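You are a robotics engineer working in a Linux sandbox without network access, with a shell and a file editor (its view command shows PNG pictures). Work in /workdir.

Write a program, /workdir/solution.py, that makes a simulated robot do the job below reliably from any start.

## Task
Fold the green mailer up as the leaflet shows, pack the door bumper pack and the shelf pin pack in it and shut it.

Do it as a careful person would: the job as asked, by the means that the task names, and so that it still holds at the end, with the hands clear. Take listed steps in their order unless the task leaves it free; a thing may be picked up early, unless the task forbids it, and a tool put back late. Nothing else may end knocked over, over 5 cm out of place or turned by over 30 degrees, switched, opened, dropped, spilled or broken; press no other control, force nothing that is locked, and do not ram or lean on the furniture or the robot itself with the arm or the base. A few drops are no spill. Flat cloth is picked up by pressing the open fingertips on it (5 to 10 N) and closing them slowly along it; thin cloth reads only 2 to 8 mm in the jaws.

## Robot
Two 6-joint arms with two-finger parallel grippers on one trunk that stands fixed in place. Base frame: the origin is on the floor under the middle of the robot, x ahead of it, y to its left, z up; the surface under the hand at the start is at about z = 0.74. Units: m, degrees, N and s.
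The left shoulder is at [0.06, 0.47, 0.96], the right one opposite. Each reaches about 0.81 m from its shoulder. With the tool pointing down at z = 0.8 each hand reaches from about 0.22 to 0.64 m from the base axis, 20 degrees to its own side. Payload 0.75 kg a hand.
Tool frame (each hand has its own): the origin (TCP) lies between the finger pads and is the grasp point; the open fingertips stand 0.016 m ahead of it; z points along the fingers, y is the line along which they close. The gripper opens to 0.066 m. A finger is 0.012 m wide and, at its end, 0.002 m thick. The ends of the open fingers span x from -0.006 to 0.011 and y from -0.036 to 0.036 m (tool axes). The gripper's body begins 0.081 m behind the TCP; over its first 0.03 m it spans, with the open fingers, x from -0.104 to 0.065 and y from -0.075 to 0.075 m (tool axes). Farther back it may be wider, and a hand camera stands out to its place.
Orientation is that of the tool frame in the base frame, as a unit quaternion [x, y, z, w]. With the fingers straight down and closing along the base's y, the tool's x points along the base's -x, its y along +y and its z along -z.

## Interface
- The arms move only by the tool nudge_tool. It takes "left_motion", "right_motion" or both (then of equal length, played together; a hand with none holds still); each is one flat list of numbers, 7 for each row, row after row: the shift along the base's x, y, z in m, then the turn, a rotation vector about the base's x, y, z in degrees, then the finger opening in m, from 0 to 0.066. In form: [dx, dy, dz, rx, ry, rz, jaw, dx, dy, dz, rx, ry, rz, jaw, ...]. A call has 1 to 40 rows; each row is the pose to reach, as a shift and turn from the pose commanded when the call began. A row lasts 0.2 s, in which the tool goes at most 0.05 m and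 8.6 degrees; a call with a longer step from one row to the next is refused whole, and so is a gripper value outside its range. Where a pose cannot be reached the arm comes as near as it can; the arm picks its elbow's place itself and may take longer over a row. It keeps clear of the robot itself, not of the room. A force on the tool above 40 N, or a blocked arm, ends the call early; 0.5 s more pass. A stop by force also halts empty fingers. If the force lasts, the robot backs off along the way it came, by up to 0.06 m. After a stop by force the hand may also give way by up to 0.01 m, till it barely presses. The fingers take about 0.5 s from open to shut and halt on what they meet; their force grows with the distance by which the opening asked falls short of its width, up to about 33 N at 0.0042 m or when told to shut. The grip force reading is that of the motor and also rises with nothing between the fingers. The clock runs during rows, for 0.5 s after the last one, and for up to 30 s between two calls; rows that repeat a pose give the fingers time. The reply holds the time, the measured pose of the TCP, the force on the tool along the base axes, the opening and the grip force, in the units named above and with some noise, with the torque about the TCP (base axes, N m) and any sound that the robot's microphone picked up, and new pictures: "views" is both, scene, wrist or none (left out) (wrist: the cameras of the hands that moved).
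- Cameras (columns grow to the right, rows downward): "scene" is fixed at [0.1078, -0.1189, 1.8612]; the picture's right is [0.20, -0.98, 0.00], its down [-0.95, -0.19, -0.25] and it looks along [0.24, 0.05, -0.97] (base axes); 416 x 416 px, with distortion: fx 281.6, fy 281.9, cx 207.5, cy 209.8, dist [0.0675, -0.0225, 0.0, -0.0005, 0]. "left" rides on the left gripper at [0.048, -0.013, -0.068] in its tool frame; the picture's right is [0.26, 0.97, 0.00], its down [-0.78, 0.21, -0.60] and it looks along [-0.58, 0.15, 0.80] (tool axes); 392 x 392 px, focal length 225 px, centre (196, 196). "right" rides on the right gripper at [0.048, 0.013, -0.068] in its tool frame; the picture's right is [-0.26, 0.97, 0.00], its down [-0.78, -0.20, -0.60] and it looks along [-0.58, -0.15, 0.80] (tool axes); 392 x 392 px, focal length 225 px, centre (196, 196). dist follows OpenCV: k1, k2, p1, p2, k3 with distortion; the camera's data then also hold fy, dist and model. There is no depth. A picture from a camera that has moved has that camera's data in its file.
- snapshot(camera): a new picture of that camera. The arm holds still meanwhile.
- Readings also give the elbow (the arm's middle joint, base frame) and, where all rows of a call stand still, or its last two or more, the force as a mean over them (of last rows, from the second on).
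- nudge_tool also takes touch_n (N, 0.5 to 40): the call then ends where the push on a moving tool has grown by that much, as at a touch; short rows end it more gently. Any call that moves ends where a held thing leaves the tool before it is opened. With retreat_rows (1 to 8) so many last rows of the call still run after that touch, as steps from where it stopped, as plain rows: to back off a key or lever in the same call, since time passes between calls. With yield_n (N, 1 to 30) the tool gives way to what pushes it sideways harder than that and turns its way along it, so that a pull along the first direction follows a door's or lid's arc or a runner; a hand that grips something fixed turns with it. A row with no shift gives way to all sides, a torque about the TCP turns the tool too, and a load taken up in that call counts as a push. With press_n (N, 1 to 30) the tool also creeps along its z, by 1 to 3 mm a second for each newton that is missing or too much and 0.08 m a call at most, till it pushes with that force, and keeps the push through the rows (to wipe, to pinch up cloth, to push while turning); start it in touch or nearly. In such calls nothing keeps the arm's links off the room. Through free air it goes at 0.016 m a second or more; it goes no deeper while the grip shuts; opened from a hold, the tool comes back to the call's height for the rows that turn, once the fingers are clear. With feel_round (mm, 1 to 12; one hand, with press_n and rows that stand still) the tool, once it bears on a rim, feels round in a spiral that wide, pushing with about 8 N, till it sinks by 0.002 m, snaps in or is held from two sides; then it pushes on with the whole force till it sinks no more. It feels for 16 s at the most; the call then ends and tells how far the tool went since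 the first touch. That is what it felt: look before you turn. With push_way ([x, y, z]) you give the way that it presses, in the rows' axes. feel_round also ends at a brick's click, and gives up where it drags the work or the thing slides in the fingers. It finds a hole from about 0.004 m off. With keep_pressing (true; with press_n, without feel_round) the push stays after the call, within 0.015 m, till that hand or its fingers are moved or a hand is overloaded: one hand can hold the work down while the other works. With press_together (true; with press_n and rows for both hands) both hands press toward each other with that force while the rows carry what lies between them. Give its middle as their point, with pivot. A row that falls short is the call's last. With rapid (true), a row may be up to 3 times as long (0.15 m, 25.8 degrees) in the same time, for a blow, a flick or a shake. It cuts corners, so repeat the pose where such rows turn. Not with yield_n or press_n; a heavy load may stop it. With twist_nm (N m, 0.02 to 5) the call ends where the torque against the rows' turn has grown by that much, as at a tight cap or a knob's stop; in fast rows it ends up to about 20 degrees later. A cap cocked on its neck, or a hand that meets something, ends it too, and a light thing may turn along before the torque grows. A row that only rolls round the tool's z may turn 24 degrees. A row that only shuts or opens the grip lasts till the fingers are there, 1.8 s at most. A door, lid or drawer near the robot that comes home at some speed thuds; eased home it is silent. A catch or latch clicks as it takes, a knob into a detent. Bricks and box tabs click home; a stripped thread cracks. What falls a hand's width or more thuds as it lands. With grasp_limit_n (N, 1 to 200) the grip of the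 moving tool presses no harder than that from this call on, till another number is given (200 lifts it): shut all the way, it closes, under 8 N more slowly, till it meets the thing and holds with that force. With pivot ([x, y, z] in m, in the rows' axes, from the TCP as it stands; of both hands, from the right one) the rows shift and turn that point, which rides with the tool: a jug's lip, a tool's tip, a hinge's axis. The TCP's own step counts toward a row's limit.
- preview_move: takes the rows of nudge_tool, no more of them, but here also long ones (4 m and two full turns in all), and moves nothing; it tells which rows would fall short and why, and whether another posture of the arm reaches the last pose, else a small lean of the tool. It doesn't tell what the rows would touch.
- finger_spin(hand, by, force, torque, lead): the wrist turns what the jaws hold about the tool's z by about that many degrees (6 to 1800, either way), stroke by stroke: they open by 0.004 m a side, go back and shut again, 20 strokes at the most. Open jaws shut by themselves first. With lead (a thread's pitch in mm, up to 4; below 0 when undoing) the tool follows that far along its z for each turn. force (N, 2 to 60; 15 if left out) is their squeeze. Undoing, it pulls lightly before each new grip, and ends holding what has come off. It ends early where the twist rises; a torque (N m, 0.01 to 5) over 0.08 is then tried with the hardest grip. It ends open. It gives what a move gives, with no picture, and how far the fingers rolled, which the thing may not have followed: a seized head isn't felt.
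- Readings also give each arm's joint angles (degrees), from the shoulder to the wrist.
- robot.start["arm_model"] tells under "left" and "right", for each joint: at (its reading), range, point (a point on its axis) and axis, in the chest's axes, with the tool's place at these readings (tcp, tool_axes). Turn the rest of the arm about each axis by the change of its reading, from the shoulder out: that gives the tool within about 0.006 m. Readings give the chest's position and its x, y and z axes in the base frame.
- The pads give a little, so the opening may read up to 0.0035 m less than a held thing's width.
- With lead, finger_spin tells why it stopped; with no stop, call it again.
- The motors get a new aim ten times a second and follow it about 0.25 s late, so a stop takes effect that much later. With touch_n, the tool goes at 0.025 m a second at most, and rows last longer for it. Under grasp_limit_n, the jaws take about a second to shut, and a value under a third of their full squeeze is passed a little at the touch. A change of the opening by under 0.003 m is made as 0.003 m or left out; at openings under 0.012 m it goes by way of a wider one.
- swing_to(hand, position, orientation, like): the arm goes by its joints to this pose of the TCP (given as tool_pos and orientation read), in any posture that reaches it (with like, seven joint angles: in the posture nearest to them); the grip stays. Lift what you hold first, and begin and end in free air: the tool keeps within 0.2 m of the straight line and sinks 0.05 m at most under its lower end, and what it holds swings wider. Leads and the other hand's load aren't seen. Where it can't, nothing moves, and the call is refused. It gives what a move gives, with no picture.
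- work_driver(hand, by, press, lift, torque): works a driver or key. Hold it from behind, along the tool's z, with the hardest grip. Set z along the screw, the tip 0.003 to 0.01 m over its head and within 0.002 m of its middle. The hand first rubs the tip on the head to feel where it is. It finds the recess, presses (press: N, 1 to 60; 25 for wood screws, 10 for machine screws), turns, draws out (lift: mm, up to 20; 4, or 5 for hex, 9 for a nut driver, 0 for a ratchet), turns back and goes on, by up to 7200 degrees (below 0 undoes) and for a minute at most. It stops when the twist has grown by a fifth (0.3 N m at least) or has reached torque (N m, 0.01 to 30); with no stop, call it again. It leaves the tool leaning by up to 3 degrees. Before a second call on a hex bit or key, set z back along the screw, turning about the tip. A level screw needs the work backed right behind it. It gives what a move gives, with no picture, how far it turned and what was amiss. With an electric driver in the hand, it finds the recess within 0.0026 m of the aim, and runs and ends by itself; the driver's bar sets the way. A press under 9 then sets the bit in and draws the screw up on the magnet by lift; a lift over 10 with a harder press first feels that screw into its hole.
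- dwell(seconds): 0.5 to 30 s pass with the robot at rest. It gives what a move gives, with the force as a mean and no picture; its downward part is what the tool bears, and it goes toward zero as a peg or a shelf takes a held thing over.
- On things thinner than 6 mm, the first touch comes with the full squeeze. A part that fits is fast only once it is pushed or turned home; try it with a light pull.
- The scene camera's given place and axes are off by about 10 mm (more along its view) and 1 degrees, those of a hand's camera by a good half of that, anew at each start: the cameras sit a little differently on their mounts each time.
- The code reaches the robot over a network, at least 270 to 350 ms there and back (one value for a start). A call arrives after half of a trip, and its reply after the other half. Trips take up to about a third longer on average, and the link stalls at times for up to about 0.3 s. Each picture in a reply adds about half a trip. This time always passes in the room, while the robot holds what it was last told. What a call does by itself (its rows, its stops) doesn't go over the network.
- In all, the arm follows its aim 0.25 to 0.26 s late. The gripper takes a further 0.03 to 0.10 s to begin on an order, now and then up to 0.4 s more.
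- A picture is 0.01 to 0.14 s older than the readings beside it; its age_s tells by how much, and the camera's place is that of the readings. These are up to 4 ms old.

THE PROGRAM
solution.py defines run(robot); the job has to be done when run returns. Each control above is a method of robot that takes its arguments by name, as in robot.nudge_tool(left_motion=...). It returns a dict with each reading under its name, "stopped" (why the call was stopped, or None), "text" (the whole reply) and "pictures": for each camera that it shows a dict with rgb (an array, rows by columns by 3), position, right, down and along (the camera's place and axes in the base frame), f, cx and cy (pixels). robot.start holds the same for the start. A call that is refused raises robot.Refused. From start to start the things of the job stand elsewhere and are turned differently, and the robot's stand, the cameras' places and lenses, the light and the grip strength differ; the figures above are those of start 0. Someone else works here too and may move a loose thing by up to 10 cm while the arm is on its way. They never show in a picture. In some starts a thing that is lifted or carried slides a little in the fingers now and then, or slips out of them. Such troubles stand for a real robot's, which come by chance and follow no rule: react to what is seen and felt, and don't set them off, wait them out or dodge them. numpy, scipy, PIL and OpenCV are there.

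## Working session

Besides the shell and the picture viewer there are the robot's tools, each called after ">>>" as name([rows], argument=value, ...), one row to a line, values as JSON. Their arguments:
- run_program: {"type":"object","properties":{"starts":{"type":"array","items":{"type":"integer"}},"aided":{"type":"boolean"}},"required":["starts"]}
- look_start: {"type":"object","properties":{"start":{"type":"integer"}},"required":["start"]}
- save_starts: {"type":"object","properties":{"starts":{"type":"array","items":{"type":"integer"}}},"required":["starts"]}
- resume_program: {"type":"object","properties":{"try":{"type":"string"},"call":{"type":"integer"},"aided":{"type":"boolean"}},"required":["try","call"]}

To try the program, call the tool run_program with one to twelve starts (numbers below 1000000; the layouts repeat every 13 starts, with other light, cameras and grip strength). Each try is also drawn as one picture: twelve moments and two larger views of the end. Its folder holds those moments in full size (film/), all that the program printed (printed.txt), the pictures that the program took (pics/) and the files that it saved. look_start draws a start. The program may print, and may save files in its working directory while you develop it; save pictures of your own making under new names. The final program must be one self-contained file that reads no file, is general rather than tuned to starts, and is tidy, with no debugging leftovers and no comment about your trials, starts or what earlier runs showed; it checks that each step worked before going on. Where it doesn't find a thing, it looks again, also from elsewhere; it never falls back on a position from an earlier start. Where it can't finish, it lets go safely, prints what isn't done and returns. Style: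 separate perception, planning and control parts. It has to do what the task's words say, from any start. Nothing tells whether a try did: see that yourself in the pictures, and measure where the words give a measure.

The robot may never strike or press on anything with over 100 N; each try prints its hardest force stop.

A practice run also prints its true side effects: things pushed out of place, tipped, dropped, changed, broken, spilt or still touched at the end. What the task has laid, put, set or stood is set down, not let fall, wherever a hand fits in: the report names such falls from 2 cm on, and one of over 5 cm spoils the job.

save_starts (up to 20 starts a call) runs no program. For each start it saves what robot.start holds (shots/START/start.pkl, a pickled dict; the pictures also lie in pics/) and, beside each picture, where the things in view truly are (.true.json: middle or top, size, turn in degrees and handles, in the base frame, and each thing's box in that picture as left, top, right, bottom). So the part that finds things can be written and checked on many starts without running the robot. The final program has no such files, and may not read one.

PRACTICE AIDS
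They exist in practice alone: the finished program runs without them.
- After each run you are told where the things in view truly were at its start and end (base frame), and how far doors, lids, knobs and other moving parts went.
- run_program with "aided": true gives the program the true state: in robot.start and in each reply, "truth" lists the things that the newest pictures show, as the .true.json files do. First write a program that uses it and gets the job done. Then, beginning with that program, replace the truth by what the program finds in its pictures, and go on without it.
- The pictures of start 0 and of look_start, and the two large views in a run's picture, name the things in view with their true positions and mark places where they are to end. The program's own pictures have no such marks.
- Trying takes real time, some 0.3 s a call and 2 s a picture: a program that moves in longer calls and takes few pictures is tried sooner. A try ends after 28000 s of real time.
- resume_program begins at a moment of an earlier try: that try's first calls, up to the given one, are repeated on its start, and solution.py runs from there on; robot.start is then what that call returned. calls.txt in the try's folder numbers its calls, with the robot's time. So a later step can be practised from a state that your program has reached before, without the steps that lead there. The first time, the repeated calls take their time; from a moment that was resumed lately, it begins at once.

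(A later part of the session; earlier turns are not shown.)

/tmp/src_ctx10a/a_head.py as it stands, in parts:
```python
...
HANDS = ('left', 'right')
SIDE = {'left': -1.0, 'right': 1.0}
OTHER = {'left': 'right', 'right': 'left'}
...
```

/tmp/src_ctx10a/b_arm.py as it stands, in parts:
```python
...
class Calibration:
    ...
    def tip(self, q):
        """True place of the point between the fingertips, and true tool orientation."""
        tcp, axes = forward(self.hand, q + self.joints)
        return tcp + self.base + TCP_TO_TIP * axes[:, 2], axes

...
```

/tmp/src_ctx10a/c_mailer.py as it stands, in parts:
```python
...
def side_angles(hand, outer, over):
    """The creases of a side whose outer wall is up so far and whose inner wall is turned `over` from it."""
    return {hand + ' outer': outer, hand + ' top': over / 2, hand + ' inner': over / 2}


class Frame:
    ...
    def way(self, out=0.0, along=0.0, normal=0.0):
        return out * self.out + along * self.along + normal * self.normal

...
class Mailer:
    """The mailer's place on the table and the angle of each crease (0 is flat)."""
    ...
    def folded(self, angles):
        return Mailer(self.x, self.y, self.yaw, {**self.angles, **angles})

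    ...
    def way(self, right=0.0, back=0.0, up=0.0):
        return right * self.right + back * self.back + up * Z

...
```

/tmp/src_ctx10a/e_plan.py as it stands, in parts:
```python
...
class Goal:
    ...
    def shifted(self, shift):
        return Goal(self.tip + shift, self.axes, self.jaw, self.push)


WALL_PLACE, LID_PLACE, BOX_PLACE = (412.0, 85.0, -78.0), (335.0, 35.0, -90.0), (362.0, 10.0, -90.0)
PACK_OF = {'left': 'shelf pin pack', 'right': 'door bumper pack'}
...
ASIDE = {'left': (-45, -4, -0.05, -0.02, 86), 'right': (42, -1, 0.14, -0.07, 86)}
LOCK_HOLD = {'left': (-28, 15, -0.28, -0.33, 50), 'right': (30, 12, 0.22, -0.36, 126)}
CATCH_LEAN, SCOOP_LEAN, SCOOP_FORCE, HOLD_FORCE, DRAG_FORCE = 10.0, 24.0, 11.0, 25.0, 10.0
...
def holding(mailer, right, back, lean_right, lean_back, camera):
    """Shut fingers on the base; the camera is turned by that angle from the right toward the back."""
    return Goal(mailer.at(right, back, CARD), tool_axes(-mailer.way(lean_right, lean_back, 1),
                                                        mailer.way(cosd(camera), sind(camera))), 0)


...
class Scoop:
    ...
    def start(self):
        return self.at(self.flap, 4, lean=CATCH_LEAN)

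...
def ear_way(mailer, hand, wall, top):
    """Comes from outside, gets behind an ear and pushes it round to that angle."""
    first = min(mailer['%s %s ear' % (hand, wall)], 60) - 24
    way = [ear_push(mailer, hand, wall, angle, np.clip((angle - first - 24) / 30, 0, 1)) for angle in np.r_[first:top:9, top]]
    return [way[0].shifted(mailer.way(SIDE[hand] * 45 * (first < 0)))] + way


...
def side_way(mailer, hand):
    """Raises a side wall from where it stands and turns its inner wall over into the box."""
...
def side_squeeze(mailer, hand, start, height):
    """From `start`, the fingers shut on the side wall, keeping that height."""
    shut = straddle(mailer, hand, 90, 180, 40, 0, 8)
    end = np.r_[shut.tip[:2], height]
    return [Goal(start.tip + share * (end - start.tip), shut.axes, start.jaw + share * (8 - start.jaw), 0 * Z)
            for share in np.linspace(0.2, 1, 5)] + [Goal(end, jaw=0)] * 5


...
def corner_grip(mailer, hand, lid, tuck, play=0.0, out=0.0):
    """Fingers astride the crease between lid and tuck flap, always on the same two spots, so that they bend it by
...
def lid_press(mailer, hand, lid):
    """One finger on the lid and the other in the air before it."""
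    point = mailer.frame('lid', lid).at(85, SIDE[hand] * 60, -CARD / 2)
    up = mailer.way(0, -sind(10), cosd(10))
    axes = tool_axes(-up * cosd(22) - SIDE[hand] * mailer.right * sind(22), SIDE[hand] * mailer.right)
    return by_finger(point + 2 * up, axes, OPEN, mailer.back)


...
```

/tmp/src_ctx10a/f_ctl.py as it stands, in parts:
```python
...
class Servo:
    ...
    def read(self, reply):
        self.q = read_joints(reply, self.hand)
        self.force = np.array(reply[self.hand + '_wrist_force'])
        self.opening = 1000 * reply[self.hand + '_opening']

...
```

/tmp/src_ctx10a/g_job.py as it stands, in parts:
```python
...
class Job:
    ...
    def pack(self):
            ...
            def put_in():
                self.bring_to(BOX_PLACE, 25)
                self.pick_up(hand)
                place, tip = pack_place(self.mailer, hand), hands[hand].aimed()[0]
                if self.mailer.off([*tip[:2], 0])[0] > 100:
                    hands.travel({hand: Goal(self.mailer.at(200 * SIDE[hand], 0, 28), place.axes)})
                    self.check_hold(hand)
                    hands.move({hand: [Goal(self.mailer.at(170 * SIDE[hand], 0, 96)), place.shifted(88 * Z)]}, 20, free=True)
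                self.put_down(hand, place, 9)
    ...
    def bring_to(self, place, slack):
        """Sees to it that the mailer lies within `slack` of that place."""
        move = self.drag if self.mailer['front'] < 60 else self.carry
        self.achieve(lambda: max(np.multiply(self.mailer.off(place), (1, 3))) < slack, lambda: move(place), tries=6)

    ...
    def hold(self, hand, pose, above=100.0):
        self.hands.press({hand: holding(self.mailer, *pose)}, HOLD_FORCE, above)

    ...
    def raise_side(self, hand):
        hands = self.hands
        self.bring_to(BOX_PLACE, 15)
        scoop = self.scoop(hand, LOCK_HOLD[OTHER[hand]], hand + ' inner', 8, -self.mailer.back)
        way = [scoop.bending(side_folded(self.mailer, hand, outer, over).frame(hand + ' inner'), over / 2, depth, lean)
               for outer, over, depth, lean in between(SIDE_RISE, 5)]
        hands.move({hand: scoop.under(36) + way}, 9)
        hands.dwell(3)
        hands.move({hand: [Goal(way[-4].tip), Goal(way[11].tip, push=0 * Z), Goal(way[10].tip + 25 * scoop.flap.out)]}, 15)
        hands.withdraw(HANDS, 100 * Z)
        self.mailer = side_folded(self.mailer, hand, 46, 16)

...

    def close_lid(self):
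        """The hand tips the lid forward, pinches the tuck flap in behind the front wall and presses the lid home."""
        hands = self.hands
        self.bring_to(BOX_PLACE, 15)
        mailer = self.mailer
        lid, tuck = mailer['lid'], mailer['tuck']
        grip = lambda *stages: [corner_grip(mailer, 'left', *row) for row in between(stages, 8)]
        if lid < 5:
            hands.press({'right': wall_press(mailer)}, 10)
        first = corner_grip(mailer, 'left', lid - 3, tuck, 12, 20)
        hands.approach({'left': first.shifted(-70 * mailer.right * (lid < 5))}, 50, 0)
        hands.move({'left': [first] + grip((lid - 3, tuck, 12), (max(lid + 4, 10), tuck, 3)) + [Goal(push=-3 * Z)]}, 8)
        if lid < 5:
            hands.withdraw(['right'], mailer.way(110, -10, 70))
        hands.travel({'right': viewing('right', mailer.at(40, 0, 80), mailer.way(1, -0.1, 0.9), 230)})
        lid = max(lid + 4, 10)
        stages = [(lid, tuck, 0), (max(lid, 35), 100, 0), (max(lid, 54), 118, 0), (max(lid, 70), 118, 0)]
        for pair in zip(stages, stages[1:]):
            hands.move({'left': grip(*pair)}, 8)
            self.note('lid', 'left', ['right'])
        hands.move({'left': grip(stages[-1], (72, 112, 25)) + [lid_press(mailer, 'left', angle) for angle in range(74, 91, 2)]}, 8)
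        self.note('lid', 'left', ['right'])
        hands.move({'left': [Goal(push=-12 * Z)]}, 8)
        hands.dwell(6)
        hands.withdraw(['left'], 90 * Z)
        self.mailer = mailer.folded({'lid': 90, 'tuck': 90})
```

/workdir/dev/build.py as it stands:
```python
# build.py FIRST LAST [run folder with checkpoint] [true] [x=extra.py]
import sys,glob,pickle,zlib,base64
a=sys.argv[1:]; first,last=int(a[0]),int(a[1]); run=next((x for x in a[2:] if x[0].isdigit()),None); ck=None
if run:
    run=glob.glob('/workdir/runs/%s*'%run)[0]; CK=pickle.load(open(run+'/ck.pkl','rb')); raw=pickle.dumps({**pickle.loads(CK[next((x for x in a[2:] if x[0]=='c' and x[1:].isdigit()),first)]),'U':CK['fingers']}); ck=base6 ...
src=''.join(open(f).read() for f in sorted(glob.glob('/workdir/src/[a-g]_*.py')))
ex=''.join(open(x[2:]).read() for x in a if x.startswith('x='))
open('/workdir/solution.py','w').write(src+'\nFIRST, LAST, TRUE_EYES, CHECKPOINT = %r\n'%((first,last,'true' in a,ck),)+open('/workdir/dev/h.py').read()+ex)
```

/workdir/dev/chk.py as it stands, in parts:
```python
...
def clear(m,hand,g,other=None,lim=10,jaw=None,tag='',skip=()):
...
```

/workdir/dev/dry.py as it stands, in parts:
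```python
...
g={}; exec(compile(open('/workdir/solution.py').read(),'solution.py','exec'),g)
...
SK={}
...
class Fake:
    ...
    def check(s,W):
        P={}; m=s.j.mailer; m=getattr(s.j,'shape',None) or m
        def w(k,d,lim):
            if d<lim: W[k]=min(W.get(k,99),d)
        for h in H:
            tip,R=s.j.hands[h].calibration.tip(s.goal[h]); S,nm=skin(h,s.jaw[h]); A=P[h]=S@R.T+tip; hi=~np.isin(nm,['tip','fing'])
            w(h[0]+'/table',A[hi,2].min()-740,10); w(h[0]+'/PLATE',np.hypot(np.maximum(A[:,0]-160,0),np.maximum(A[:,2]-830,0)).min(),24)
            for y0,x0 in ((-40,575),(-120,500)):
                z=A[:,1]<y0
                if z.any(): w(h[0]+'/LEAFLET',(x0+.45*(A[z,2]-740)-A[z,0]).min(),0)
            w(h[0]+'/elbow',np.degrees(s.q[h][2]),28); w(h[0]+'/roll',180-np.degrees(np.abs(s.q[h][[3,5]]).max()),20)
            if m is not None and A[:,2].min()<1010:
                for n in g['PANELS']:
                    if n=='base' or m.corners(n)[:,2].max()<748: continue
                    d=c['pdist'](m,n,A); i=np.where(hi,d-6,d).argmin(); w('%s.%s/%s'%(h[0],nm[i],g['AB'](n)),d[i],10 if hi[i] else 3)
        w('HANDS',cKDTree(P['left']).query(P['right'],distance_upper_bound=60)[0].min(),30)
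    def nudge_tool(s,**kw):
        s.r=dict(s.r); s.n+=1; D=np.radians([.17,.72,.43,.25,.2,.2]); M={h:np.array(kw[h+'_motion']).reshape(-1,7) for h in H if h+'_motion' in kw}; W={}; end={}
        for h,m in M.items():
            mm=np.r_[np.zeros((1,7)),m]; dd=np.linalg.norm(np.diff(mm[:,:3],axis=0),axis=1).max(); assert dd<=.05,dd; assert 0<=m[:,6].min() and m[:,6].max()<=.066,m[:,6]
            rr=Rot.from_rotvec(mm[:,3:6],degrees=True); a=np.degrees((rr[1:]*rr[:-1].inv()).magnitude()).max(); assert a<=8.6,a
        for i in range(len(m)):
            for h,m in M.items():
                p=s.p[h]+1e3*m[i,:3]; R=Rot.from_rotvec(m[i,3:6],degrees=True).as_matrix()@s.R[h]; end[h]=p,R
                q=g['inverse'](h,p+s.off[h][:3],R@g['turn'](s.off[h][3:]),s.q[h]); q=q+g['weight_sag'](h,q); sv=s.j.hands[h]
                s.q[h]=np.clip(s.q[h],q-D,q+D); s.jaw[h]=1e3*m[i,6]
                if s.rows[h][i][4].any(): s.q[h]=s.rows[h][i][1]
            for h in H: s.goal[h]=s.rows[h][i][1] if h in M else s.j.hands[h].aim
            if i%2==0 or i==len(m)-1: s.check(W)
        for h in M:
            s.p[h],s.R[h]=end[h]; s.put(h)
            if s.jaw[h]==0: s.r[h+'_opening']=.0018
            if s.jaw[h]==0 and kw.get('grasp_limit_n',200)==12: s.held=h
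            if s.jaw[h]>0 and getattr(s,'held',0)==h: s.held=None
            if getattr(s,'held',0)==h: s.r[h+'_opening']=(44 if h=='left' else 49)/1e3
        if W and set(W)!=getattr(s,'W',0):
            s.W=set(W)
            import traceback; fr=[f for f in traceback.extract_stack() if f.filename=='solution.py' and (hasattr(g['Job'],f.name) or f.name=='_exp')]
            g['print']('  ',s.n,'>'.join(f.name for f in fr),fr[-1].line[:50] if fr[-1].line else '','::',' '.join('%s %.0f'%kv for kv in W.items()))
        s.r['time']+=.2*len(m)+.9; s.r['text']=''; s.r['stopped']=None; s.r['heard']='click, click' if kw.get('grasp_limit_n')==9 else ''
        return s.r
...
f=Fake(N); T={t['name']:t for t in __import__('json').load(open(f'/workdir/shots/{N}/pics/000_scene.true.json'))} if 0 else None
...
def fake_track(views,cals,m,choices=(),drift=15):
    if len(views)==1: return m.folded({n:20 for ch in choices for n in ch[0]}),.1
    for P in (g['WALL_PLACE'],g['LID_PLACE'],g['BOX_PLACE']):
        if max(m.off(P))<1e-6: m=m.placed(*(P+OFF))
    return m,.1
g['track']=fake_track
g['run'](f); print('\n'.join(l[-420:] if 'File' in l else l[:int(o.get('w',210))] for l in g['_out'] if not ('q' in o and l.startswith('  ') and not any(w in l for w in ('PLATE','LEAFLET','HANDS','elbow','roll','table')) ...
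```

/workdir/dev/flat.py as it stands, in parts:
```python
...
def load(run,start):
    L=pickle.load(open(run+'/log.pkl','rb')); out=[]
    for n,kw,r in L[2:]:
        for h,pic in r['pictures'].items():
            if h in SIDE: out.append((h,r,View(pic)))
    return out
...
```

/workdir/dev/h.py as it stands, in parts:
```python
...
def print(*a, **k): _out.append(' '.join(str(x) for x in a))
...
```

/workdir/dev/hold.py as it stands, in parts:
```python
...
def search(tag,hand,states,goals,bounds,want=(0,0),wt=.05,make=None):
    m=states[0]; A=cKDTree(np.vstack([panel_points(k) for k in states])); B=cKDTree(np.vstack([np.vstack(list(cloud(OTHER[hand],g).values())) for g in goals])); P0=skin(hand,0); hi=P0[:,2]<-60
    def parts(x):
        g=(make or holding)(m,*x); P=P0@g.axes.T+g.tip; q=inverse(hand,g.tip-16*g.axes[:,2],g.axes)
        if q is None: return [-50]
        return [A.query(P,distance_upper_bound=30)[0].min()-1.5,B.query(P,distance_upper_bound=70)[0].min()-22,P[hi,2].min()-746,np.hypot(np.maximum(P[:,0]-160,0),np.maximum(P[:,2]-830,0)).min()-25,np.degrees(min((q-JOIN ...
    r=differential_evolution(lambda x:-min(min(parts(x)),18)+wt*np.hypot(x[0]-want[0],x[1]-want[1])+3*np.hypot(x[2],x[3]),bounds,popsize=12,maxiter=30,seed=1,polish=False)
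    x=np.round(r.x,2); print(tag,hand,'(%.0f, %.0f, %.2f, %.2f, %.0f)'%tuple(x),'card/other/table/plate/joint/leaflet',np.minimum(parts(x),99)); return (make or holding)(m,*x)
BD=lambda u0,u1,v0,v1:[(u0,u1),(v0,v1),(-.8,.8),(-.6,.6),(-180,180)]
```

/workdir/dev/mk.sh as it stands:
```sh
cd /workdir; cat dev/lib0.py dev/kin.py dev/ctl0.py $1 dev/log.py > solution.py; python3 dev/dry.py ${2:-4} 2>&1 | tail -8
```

View /workdir/v/m.png

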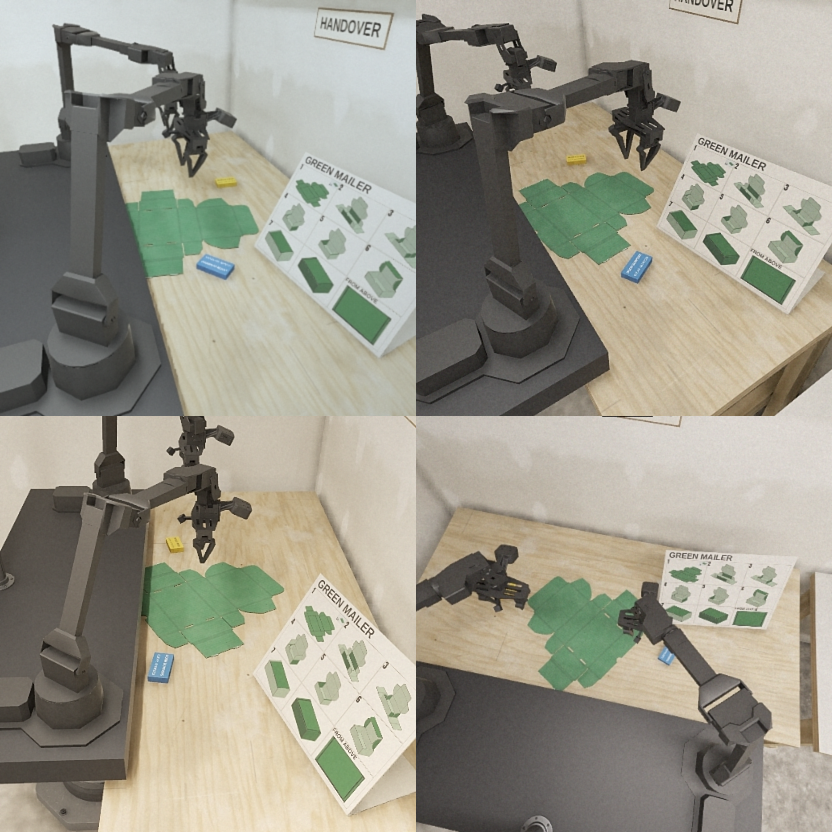

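```bash
cd /workdir && python3 - <<'E'
import pickle,cv2,numpy as np
np.set_printoptions(precision=0,suppress=True)
for N,pts in {1:[(254,246),(378,356),(304,153)],3:[(238,226),(372,312),(280,134)],7:[(254,260),(343,398),(322,158)],12:[(246,210),(351,214),(250,135)]}.items():
    p=pickle.load(open(f'/workdir/shots/{N}/start.pkl','rb'))['pictures']['scene']
    K=np.array([[p['f'],0,p['cx']],[0,p.get('fy',p['f']),p['cy']],[0,0,1]]); u=cv2.undistortPoints(np.array(pts,float)[:,None],K,np.array(p.get('dist',[0]*5),float))[:,0]
    r=np.c_[u,np.ones(3)]@np.array([p['right'],p['down'],p['along']]); c=1e3*np.array(p['position'])
    a,b=[c+x*(740-c[2])/x[2] for x in r[:2]]; e=(b-a)/np.linalg.norm(b-a); t=c+r[2]*((a-c)@e)/(r[2]@e)
    print(N,a,b,t,'lean %.2f'%(np.linalg.norm((t-a)[:2])/(t-a)[2]))
E
```

```text
1 [ 521. -170.  740.] [ 603. -570.  740.] [ 660. -142.  996.] lean 0.55
3 [ 529. -269.  740.] [ 624. -681.  740.] [ 681. -234.  993.] lean 0.62
7 [ 430. -298.  740.] [ 562. -673.  740.] [ 571. -248.  999.] lean 0.58
12 [ 491. -233.  740.] [ 557. -620.  740.] [ 736. -191.  868.] lean 1.94
```

```bash
cd /workdir && python3 - <<'E'
s=open('dev/dry.py').read()
s=s.replace("""            for y0,x0 in ((-40,575),(-120,500)):
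                z=A[:,1]<y0
                if z.any(): w(h[0]+'/LEAFLET',(x0+.45*(A[z,2]-740)-A[z,0]).min(),0)
""","""            hh=A[:,2]-740; yy=A[:,1]-.15*hh; z=(yy<-40)&(hh<275)
            if z.any(): w(h[0]+'/HULL',(np.interp(yy,[-673,-298,-233,-170,-150,-60],[530,430,485,521,545,612])+.57*hh-A[:,0])[z].min(),12)
            a,b=np.array(LF[N],float).reshape(2,2); e=(b-a)/np.linalg.norm(b-a); nn=np.array([-e[1],e[0]]); t=(A[:,:2]-a)@e; d=((A[:,:2]-a)@nn-.58*hh)*.865
            w(h[0]+'/LEAFLET',np.sqrt(np.maximum(-t,0)**2+np.maximum(t-410,0)**2+np.minimum(d,0)**2+np.maximum(hh-265,0)**2).min(),25)
""")
s=s.replace("SK={}\n","SK={}; LF=[(617,-207,570,-610),(521,-170,603,-570),(600,-70,555,-475),(529,-269,624,-681),(618,-60,555,-310),(608,-115,570,-535),(545,-150,525,-570),(430,-298,562,-673),(575,-345,620,-750),(645,-330,570,-730),(662,-90,668,-500),(640,-230,590,-630),(491,-233,557,-620)]\n")
s=s.replace("'PLATE','LEAFLET',","'PLATE','LEAFLET','HULL',")
open('dev/dry.py','w').write(s)
s=open('src/e_plan.py').read()
s=s.replace("(362.0, 10.0, -90.0)","(357.0, 70.0, -90.0)")
s=s.replace("return [way[0].shifted(mailer.way(SIDE[hand] * 45 * (first < 0)))] + way","return [way[0].shifted(mailer.way(SIDE[hand] * 40, 0, 25) * (first < 0))] + way")
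open('src/e_plan.py','w').write(s)
E
python3 dev/build.py 0 12; (python3 dev/dry.py 7 q=1 > /tmp/d7.txt &  python3 dev/dry.py 12 q=1 > /tmp/d12.txt; wait); cat /tmp/d7.txt; grep -v == /tmp/d12.txt
```

```text
== step 0 find the mailer call 0 t 0
   5 survey>views_from self.hands.travel(goals) :: r/LEAFLET 19
== step 1 clear the packs away call 30 t 79
   27 park_packs>achieve>pick_up hands.approach({hand: grasp}, 70, 18) :: r/PLATE 23
   34 park_packs>achieve>set_aside>put_down hands.move({hand: [goal, Goal(), Goal(jaw=min(hand :: r/LEAFLET 22
== step 2 bring the blank within reach call 60 t 151
== step 3 fold the front wall call 70 t 180
== step 4 fold the back wall call 87 t 232
== step 5 fold the ears in call 129 t 369
   124 ears>achieve>push_ears hands.approach({hand: way[0]}, 90) :: r/LEAFLET 22
   125 ears>achieve>push_ears hands.approach({hand: way[0]}, 90) :: r/HULL 6 r/LEAFLET 16
   126 ears>achieve>push_ears hands.move({hand: way}, 9) :: r/HULL 4 r/LEAFLET 14 r.tip/rbe -1 r.fing/rbe -0 r.d405/rw 2
== step 6 fold the outer side walls call 183 t 558
   152 outer_walls>achieve>raise_side>scoop>hold self.hands.press({hand: holding(self.mailer, *pose :: l/roll 19
   162 outer_walls>achieve>raise_side hands.withdraw(HANDS, 100 * Z) :: l/roll 19
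== step 7 lock the right side wall call 219 t 669
   175 side>achieve>lock_side hands.withdraw([holder], 90 * Z) :: HANDS 27 l/roll 20
   184 side>achieve>lock_side hands.withdraw(HANDS, 90 * Z) :: l.tip/lbe -1
== step 8 lock the left side wall call 242 t 747
   195 side>achieve>lock_side hands.move({hand: way}, 8) :: l.rail/li 7 HANDS 29
   196 side>achieve>lock_side hands.move({hand: squeeze}, 8) :: HANDS 28 l.tip/lfe -1 l.tip/lbe -1
== step 9 fold the tuck flap call 260 t 806
== step 10 fold the wings call 278 t 872
   233 wings>achieve>bend_wing>hold self.hands.press({hand: holding(self.mailer, *pose :: l/roll 19
   237 wings>achieve>bend_wing hands.approach({hand: way[0].shifted(35 * SIDE[han :: r/LEAFLET 24
   240 wings>achieve>bend_wing hands.approach({hand: way[0].shifted(35 * SIDE[han :: r/LEAFLET 22 r/HULL 7
   243 wings>achieve>bend_wing hands.withdraw([hand], 75 * SIDE[hand] * mailer.ri :: r/HULL 10 r/LEAFLET 21
   244 wings>achieve>bend_wing hands.withdraw(HANDS, 90 * Z) :: r/HULL 10 r/LEAFLET 21 l/roll 20
== step 11 put the packs in call 314 t 997
   264 pack>achieve>pick_up hands.move({hand: [grasp]}, 6, free=True) :: r/LEAFLET 22
== step 12 shut the lid call 354 t 1086
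== end call 380 t 1176
dry 292 calls 1176 s
   26 park_packs>achieve>pick_up hands.approach({hand: grasp}, 70, 18) :: r/HULL 4
   39 place_blank>bring_to>achieve>drag hands.press({hand: way[0] for hand, way in ways.it :: r/HULL -14 r/LEAFLET 22
   124 ears>achieve>push_ears hands.approach({hand: way[0]}, 90) :: r/LEAFLET 21
   125 ears>achieve>push_ears hands.approach({hand: way[0]}, 90) :: r/HULL 6 r/LEAFLET 13
   126 ears>achieve>push_ears hands.move({hand: way}, 9) :: r/HULL 4 r/LEAFLET 10 r.tip/rbe -1 r.fing/rbe -0 r.d405/rw 2
   152 outer_walls>achieve>raise_side>scoop>hold self.hands.press({hand: holding(self.mailer, *pose :: l/roll 19
   162 outer_walls>achieve>raise_side hands.withdraw(HANDS, 100 * Z) :: l/roll 19
   175 side>achieve>lock_side hands.withdraw([holder], 90 * Z) :: HANDS 27 l/roll 20
   184 side>achieve>lock_side hands.withdraw(HANDS, 90 * Z) :: l.tip/lbe -1
   195 side>achieve>lock_side hands.move({hand: way}, 8) :: l.rail/li 7 HANDS 29
   196 side>achieve>lock_side hands.move({hand: squeeze}, 8) :: HANDS 28 l.tip/lfe -1 l.tip/lbe -1
   233 wings>achieve>bend_wing>hold self.hands.press({hand: holding(self.mailer, *pose :: l/roll 19
   240 wings>achieve>bend_wing hands.approach({hand: way[0].shifted(35 * SIDE[han :: r/HULL 7 r/LEAFLET 22
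   241 wings>achieve>bend_wing hands.move({hand: way}, 8) :: r/LEAFLET 24 r.tip/rw -1 r.tip/lid 1 r.carr/rw 4
   243 wings>achieve>bend_wing hands.withdraw([hand], 75 * SIDE[hand] * mailer.ri :: r/HULL 10
   244 wings>achieve>bend_wing hands.withdraw(HANDS, 90 * Z) :: r/HULL 10 l/roll 20
dry 292 calls 1170 s
```

```bash
cd /workdir && sed -i 's/(357.0, 70.0, -90.0)/(356.0, 78.0, -90.0)/' src/e_plan.py && cat > /tmp/t1.py <<'E'
exec(open('dev/chk.py').read())
import pickle
am=pickle.load(open('shots/0/start.pkl','rb'))['arm_model']['left']; print([j['range'] for j in am['joints']] if 'joints' in am else am)
m=Mailer(*BOX_PLACE,{'front':88,'back':86,'lid':-37})
for h in HANDS:
    for nm,P in (('aside',ASIDE),('lock',LOCK_HOLD)):
        for dc in (0,15,30):
            p=list(P[h]); p[4]-=dc*SIDE[h]
            clear(m,h,holding(m,*p),tag='%s %d'%(nm,p[4]))
E
python3 /tmp/t1.py; cat dev/hold.py
```

```text
{'at': [40.4, 6.36, 0.0, 85.58, 0.0, 88.95, 40.29], 'range': [[-175.0, 175.0], [-104.0, 70.0], [0.0, 0.0], [2.0, 178.0], [-175.0, 175.0], [-105.0, 126.0], [-175.0, 175.0]], 'point': [[0.06, 0.47, -0.048], [0.06, 0.47, 0.0], [0.06, 0.47, 0.0], [0.1304, 0.4101, 0.2916], [0.2826, 0.2806, 0.2848], [0.3587, 0.2158, 0.2814], [0.3575, 0.2169, 0.1767]], 'axis': [[0.0, 0.0, -1.0], [0.6481, 0.7616, 0.0], [0.0, 0.0, 0.0], [0.6481, 0.7616, 0.0], [-0.7612, 0.6477, 0.0338], [0.6481, 0.7616, 0.0001], [0.0118, -0.0102, 0.9999]], 'slides': [False, False, False, False, False, False, False], 'tcp': [0.3565, 0.2178, 0.0817], 'tool_axes': [[-0.9999, 0.001, 0.011], [0.0011, 0.9999, 0.0101], [-0.011, 0.0102, -0.9999]]}
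aside 86 l r443  [  49   36   97    1   43 -136] 
aside 101 l r443  [  49   36   97    1   43 -121] 
aside 116 l r443  [  49   36   97    1   43 -106] 
lock 50 l r395  [  51   33  110  -17   15 -153] d405/left front ear 7
lock 65 l r395  [  51   33  110  -17   15 -136] 
lock 80 l r395  [  51   33  110  -17   15 -120] 
aside 86 r r552  [  60   55   60    1   56 -117] 
aside 71 r r552  [  60   55   60    1   56 -102] 
aside 56 r r552  [ 60  55  60   1  56 -87] 
lock 126 r r530  [  63   52   69  -18   41 -141] 
lock 111 r r530  [  63   52   69  -18   41 -124] 
lock 96 r r530  [  63   52   69  -18   41 -108] 
exec(open('dev/chk.py').read())
from scipy.spatial import cKDTree
from scipy.optimize import differential_evolution
def panel_points(m,skip=('base',)):
    out=[]
    for n in PANELS:
        if n in skip: continue
        o=PANELS[n].outline; g=np.mgrid[o[:,0].min():o[:,0].max():4,o[:,1].min():o[:,1].max():4].reshape(2,-1).T
        g=g[[cv2.pointPolygonTest(o.astype('f4'),tuple(map(float,p)),False)>=0 for p in g]]
        e=np.vstack([np.linspace(a,b,int(np.linalg.norm(b-a)/3)+2) for a,b in zip(o,np.roll(o,-1,0))]); g=np.r_[g,e]; f=m.frame(n)
        out.append(f.origin+g[:,:1]*f.out+g[:,1:]*f.along)
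    return np.vstack(out)
def skin(hand,jaw):
    out=[]
    for k,b in hand_parts(hand,jaw).items():
        n=9 if k in('rail','body','d405','fing+','fing-') else 4; t=np.linspace(0,1,n); e=sum((g.ravel()%1==0)*1 for g in np.meshgrid(t,t,t)); out.append(_samp(b,n)[e>=2 if n==9 else e>=1])
    return np.vstack(out)
def search(tag,hand,states,goals,bounds,want=(0,0),wt=.05,make=None):
    m=states[0]; A=cKDTree(np.vstack([panel_points(k) for k in states])); B=cKDTree(np.vstack([np.vstack(list(cloud(OTHER[hand],g).values())) for g in goals])); P0=skin(hand,0); hi=P0[:,2]<-60
    def parts(x):
        g=(make or holding)(m,*x); P=P0@g.axes.T+g.tip; q=inverse(hand,g.tip-16*g.axes[:,2],g.axes)
        if q is None: return [-50]
        return [A.query(P,distance_upper_bound=30)[0].min()-1.5,B.query(P,distance_upper_bound=70)[0].min()-22,P[hi,2].min()-746,np.hypot(np.maximum(P[:,0]-160,0),np.maximum(P[:,2]-830,0)).min()-25,np.degrees(min((q-JOINT_LOW).min(),(JOINT_HIGH-q).min(),(q[2]-.55)))-4,np.maximum(P[:,1]+40,520+.5*(P[:,2]-740)-P[:,0]).min()+8]
    r=differential_evolution(lambda x:-min(min(parts(x)),18)+wt*np.hypot(x[0]-want[0],x[1]-want[1])+3*np.hypot(x[2],x[3]),bounds,popsize=12,maxiter=30,seed=1,polish=False)
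    x=np.round(r.x,2); print(tag,hand,'(%.0f, %.0f, %.2f, %.2f, %.0f)'%tuple(x),'card/other/table/plate/joint/leaflet',np.minimum(parts(x),99)); return (make or holding)(m,*x)
BD=lambda u0,u1,v0,v1:[(u0,u1),(v0,v1),(-.8,.8),(-.6,.6),(-180,180)]
```

```bash
cd /workdir && python3 - <<'E'
s=open('dev/dry.py').read()
s=s.replace("w(h[0]+'/elbow',np.degrees(s.q[h][2]),28);","w(h[0]+'/elbow',np.degrees(s.q[h][2]),30); w(h[0]+'/elbow5',np.degrees(s.q[h][4]),19); w(h[0]+'/elbowHI',np.degrees(g['JOINT_HIGH']-s.q[h]).min(),7);")
open('dev/dry.py','w').write(s)
s=open('dev/hold.py').read()
s=s.replace("(q[2]-.55)))-4","(q[2]-.55),q[4]-.2))-4").replace("np.maximum(P[:,1]+40,520+.5*(P[:,2]-740)-P[:,0]).min()+8","50")
open('dev/hold.py','w').write(s)
E
cat > /tmp/t1.py <<'E'
exec(open('dev/hold.py').read())
E={'front':90,'back':87,'lid':-37,**{'%s %s ear'%(h,w):90 for h in HANDS for w in('front','back')}}
import sys
h=sys.argv[1]; o=OTHER[h]
m=Mailer(*BOX_PLACE,{**E,**side_angles(h,46,16),**side_angles(o,46,16)}); ms=[m,m.folded(side_angles(h,90,180)),m.folded(side_angles(o,87,130))]
way=side_way(m,o); G=[way[0],way[10],way[14],way[24],way[-1],side_squeeze(m,o,way[-1],way[-1].tip[2])[4]]
b=BD(*sorted((SIDE[h]*15,SIDE[h]*55)),-10,35)
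search('lock',h,ms,G,b,want=(SIDE[h]*25,10))
search('lock',h,ms,G,b,want=(SIDE[h]*25,10),wt=.2)
search('old',h,ms,G,[(v,v+1e-3) for v in LOCK_HOLD[h]])
E
(python3 /tmp/t1.py left & python3 /tmp/t1.py right; wait); python3 dev/build.py 0 12; python3 dev/dry.py 7 q=1 | grep -v ==
```

```text
lock left (-36, 11, -0.18, -0.25, 51) card/other/table/plate/joint/leaflet [ 7.6  8.1 46.6 59.9  7.7 50. ]
lock left (-25, 11, -0.33, -0.08, 36) card/other/table/plate/joint/leaflet [10.2 12.1 43.4 93.9 10.5 50. ]
old left (-28, 15, -0.28, -0.33, 50) card/other/table/plate/joint/leaflet [10.9 12.3 41.6 53.5 -0.6 50. ]
lock right (25, 8, 0.31, -0.26, 128) card/other/table/plate/joint/leaflet [11.9 12.6 41.2 53.3 12.  50. ]
lock right (25, 12, 0.31, -0.32, 131) card/other/table/plate/joint/leaflet [12.3 12.3 40.5 52.2 12.  50. ]
old right (30, 12, 0.22, -0.36, 126) card/other/table/plate/joint/leaflet [12.7  7.4 41.3 44.  10.9 50. ]
   5 survey>views_from self.hands.travel(goals) :: r/LEAFLET 19
   27 park_packs>achieve>pick_up hands.approach({hand: grasp}, 70, 18) :: r/PLATE 23
   34 park_packs>achieve>set_aside>put_down hands.move({hand: [goal, Goal(), Goal(jaw=min(hand :: r/LEAFLET 22
   41 place_blank>bring_to>achieve>drag hands.move(ways, 12) :: r/elbowHI 5
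   125 ears>achieve>push_ears hands.approach({hand: way[0]}, 90) :: r/LEAFLET 18
   126 ears>achieve>push_ears hands.move({hand: way}, 9) :: r/HULL 10 r/LEAFLET 15 r.tip/rbe -1 r.fing/rbe -0 r.d405/rw 2 r/elbow5 19
   152 outer_walls>achieve>raise_side>scoop>hold self.hands.press({hand: holding(self.mailer, *pose :: l/roll 18
   153 outer_walls>achieve>raise_side>scoop>hold self.hands.press({hand: holding(self.mailer, *pose :: l/roll 19 l/elbow5 18
   154 outer_walls>achieve>raise_side>scoop>hold self.hands.press({hand: holding(self.mailer, *pose :: l/elbow5 16
   159 outer_walls>achieve>raise_side hands.move({hand: scoop.under(36) + way}, 9) :: l/elbow5 15 r.tip/ri -0
   160 outer_walls>achieve>raise_side hands.move({hand: scoop.under(36) + way}, 9) :: l/elbow5 15
   162 outer_walls>achieve>raise_side hands.withdraw(HANDS, 100 * Z) :: l/elbow5 15 l/roll 18
   166 side>achieve>lock_side>hold self.hands.press({hand: holding(self.mailer, *pose :: l/roll 18
   167 side>achieve>lock_side>hold self.hands.press({hand: holding(self.mailer, *pose :: l/roll 19 l/elbow5 18
   168 side>achieve>lock_side>hold self.hands.press({hand: holding(self.mailer, *pose :: l/elbow5 16
   173 side>achieve>lock_side hands.move({hand: way}, 8) :: l/elbow5 15 r.tip/ri -1 r.fing/ri 2 r.carr/ri 6 r.rail/ri 8
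   174 side>achieve>lock_side hands.move({hand: way}, 8) :: l/elbow5 15 r.rail/ri 7
   175 side>achieve>lock_side hands.withdraw([holder], 90 * Z) :: l/elbow5 15 HANDS 27 l/roll 19
   184 side>achieve>lock_side hands.withdraw(HANDS, 90 * Z) :: l.tip/lbe -1
   195 side>achieve>lock_side hands.move({hand: way}, 8) :: l.rail/li 7 HANDS 29
   196 side>achieve>lock_side hands.move({hand: squeeze}, 8) :: HANDS 28 l.tip/lfe -1 l.tip/lbe -1
   233 wings>achieve>bend_wing>hold self.hands.press({hand: holding(self.mailer, *pose :: l/roll 18
   234 wings>achieve>bend_wing>hold self.hands.press({hand: holding(self.mailer, *pose :: l/roll 19 l/elbow5 18
   235 wings>achieve>bend_wing>hold self.hands.press({hand: holding(self.mailer, *pose :: l/elbow5 16
   241 wings>achieve>bend_wing hands.move({hand: way}, 8) :: l/elbow5 15 r.tip/rw -1 r.tip/lid 1 r.carr/rw 4
   242 wings>achieve>bend_wing hands.move({hand: [wing_push(mailer, hand, angle,  :: l/elbow5 15 r.carr/rw 8
   243 wings>achieve>bend_wing hands.withdraw([hand], 75 * SIDE[hand] * mailer.ri :: l/elbow5 15
   244 wings>achieve>bend_wing hands.withdraw(HANDS, 90 * Z) :: l/elbow5 15 l/roll 19
   264 pack>achieve>pick_up hands.move({hand: [grasp]}, 6, free=True) :: r/LEAFLET 22
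   269 pack>achieve>put_down hands.move({hand: [goal.shifted(8 * Z)]}, 15, free :: r/elbowHI 7
   270 pack>achieve>put_down hands.move({hand: [goal, Goal(), Goal(jaw=min(hand :: r/elbowHI 6 r.carr/rt 9 r.carr/ri 9
   287 shut>achieve>close_lid hands.move({'left': grip(*pair)}, 8) :: l/elbow5 9
   288 shut>achieve>close_lid hands.move({'left': grip(stages[-1], (72, 112, 25) :: l/elbow5 9 l.tip/front 2
   289 shut>achieve>close_lid hands.move({'left': [Goal(push=-12 * Z)]}, 8) :: l/elbow5 17
dry 292 calls 1177 s
```

```bash
cd /workdir && python3 - <<'E'
s=open('src/e_plan.py').read()
s=s.replace("WALL_PLACE, LID_PLACE, BOX_PLACE = (412.0, 85.0, -78.0), (335.0, 35.0, -90.0), (356.0, 78.0, -90.0)",
"WALL_PLACE, LID_PLACE = (412.0, 85.0, -78.0), (335.0, 35.0, -90.0)\nBOX_PLACE, PACKING_PLACE = (356.0, 78.0, -90.0), (362.0, 10.0, -90.0)")
s=s.replace("LOCK_HOLD = {'left': (-28, 15, -0.28, -0.33, 50), 'right': (30, 12, 0.22, -0.36, 126)}","LOCK_HOLD = {'left': (-25, 11, -0.33, -0.08, 38), 'right': (25, 12, 0.31, -0.32, 130)}")
open('src/e_plan.py','w').write(s)
s=open('src/g_job.py').read()
s=s.replace("self.bring_to(BOX_PLACE, 25)","self.bring_to(PACKING_PLACE, 15)")
i=s.index("def close_lid"); s=s[:i]+s[i:].replace("self.bring_to(BOX_PLACE, 15)","self.bring_to(PACKING_PLACE, 20)")
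open('src/g_job.py','w').write(s)
s=open('dev/dry.py').read()
s=s.replace("g['BOX_PLACE']):","g['BOX_PLACE'],g['PACKING_PLACE']):")
s=s.replace("if W and set(W)!=getattr(s,'W',0):","if QUIET: W={k:v for k,v in W.items() if '.' not in k}\n        if W and set(W)!=getattr(s,'W',0):")
s=s.replace("SK={}; LF","QUIET='q=1' in sys.argv; SK={}; LF")
s=s.replace("if m is not None and A[:,2].min()<1010:","if m is not None and A[:,2].min()<1010 and not QUIET:")
s=s.replace("fr[-1].line[:50] if fr[-1].line else ''","fr[-1].line[:50] if fr[-1].line and not QUIET else ''")
s=s.replace("'>'.join(f.name for f in fr)","'>'.join(f.name for f in fr if f.name!='achieve')")
s=s.replace("if not ('q' in o and l.startswith('  ') and not any(w in l for w in ('PLATE','LEAFLET','HULL','HANDS','elbow','roll','table')))","if not (QUIET and l.startswith('=='))")
open('dev/dry.py','w').write(s)
E
python3 dev/build.py 0 12; for a in "7 off=0,0,0" "1 off=6,6,3" "12 off=6,-6,-3" "2 off=-6,6,-3"; do echo "$a"; python3 dev/dry.py $a q=1; done
```

```text
7 off=0,0,0
   5 survey>views_from  :: r/LEAFLET 19
   27 park_packs>pick_up  :: r/PLATE 23
   34 park_packs>set_aside>put_down  :: r/LEAFLET 22
   41 place_blank>bring_to>drag  :: r/elbowHI 5
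   125 ears>push_ears  :: r/LEAFLET 18
   126 ears>push_ears  :: r/HULL 10 r/LEAFLET 15 r/elbow5 19
   151 outer_walls>raise_side>scoop>hold  :: l/elbowHI 5 l/roll 15
   162 outer_walls>look>views_from  :: l/roll 19
   163 side>lock_side>hold  :: l/elbowHI 5 l/roll 15
   172 side>lock_side  :: l/roll 15 HANDS 28 l/elbowHI 5
   173 side>lock_side>press_ear  :: l/roll 18
   228 wings>bend_wing>hold  :: l/elbowHI 5 l/roll 15
   240 wings>look>views_from  :: l/roll 19
   248 pack>bring_to>look>views_from  :: HANDS 29
   267 pack>pick_up  :: r/LEAFLET 22
   283 shut>close_lid  :: l/elbowHI 7
   289 shut>close_lid  :: l/elbow5 15
dry 294 calls 1181 s
1 off=6,6,3
   15 park_packs>pick_up  :: l/roll 19
Backing off, as the left hand cannot reach [340. 450. 761.]
1167, in achieve < 1307, in park < 1294, in set_aside < 1049, in travel < 1033, in move < 1018, in path < 1715, in run < 1308, in park_packs < 1170, in achieve < 1182, in let_go < 1294, in set_aside < 1049, in 
dry 29 calls 122 s
12 off=6,-6,-3
   26 park_packs>pick_up  :: r/HULL 4
   39 place_blank>bring_to>drag  :: r/HULL -14 r/LEAFLET 22
   128 ears>push_ears  :: r/HULL 9 r/LEAFLET 16 r/elbow5 17
   134 ears>push_ears  :: r/PLATE 24
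   154 outer_walls>raise_side>scoop>hold  :: l/roll 18
   175 side>lock_side  :: HANDS 28 l/roll 19
   231 wings>bend_wing>hold  :: l/roll 18
   285 shut>close_lid  :: l/elbowHI 3
Backing off, as the left hand cannot reach [524.  56. 896.]
Backing off, as the left hand cannot reach [524.  56. 896.]
Backing off, as the left hand cannot reach [524.  56. 896.]
Backing off, as the left hand cannot reach [524.  56. 896.]
1715, in run < 1605, in shut < 1173, in achieve Trouble: it did not work in 4 tries
dry 350 calls 1330 s
2 off=-6,6,-3
1715, in run < 1213, in survey < 1220, in look < 1192, in views_from < 1049, in travel < 1033, in move < 1018, in path Trouble: the right hand cannot reach [ 414.   22. 1012.]
dry 10 calls 65 s
```

```bash
cd /workdir && cat > /tmp/t1.py <<'E'
exec(open('dev/chk.py').read())
E={'front':90,'back':89,'lid':-37,'tuck':72,'left wing':85,'right wing':85,**{'%s %s ear'%(h,w):90 for h in HANDS for w in('front','back')},**side_angles('left',90,180),**side_angles('right',90,180)}
for P in ((362,10,-90),(368,4,-93),(362,10,-84),(350,10,-84),(350,-10,-84)):
    m=Mailer(*P,E); print(P)
    for lid,tuck in ((-40,72),(-25,60)):
        f=corner_grip(m,'left',lid,tuck,12,20)
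        clear(m,'left',f.shifted(-70*m.right+50*Z),tag='above',lim=-9); 
    for lid,tuck in ((-40,72),(10,72),(35,100),(54,118),(70,118)):
        clear(m,'left',corner_grip(m,'left',lid,tuck),tag='%d'%lid,lim=-9)
    for lid in (74,90): clear(m,'left',lid_press(m,'left',lid),tag='press %d'%lid,lim=-9)
E
python3 /tmp/t1.py
```

```text
(362, 10, -90)
above l r536  [ 14  54  67  90  95 -22] 
above l r535  [ 14  51  67  85  98 -29] 
-40 l r542  [ 21  60  64  94  89 -26] 
10 l r498  [ 28  40  81  68  81 -63] 
35 l r446  [ 39  24  96  45  54 -72] 
54 l r405  [ 53  19 107  10  29 -47] 
70 l r367  [ 61  20 117 -49  15  10] 
press 74 l r392  [ 56  20 111  10  26 -45] 
press 90 l r387  [ 56  23 112  12  22 -46] 
(368, 4, -93)
above l r563  [ 15  60  55  90  97 -15] 
above l r562  [ 16  57  55  86 101 -23] 
-40 l r566  [ 22  66  53  93  90 -20] 
10 l r520  [ 28  44  73  66  84 -61] 
35 l r463  [ 39  27  92  44  57 -73] 
54 l r415  [ 52  20 105  13  30 -54] 
70 l r373  [ 59  21 115 -42  13  -1] 
press 74 l r401  [ 54  22 108  14  27 -52] 
press 90 l r396  [ 55  24 110  16  23 -53] 
(362, 10, -84)
above l r496  [ 12  47  81  93  92 -29] 
above l r496  [ 13  44  81  87  94 -35] 
-40 l r509  [ 20  55  77  98  85 -33] 
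10 l r470  [ 28  35  89  72  75 -65] 
35 l r430  [ 41  22 101  46  48 -68] 
54 l r402  [ 55  18 108   3  28 -33] 
70 l r373  [ 64  20 115 -53  21  21] 
press 74 l r392  [ 58  20 111   3  25 -30] 
press 90 l r387  [ 59  23 112   2  21 -29] 
(350, 10, -84)
above l r484  [ 12  45  85  93  91 -31] 
above l r484  [ 13  42  85  87  94 -37] 
-40 l r498  [ 21  53  81  98  85 -35] 
10 l r460  [ 28  33  93  72  74 -67] 
35 l r421  [ 42  20 103  47  46 -68] 
54 l r396  [ 57  17 110   1  27 -31] 
70 l r368  [ 66  20 117 -55  21  24] 
press 74 l r386  [ 60  20 112   1  24 -27] 
press 90 l r381  [ 60  22 113   1  20 -26] 
(350, -10, -84)
above l r489  [ 15  46  84  94  90 -31] 
above l r489  [ 16  43  84  89  92 -36] 
-40 l r505  [ 23  54  78 100  84 -34] 
10 l r470  [ 30  35  90  73  72 -65] 
35 l r435  [ 44  22 100  46  46 -65] 
54 l r412  [ 58  20 106   0  29 -28] 
70 l r386  [ 67  22 112 -52  23  22] 
press 74 l r403  [ 61  22 108   0  26 -25] 
press 90 l r399  [ 62  25 109  -1  22 -23] 
```

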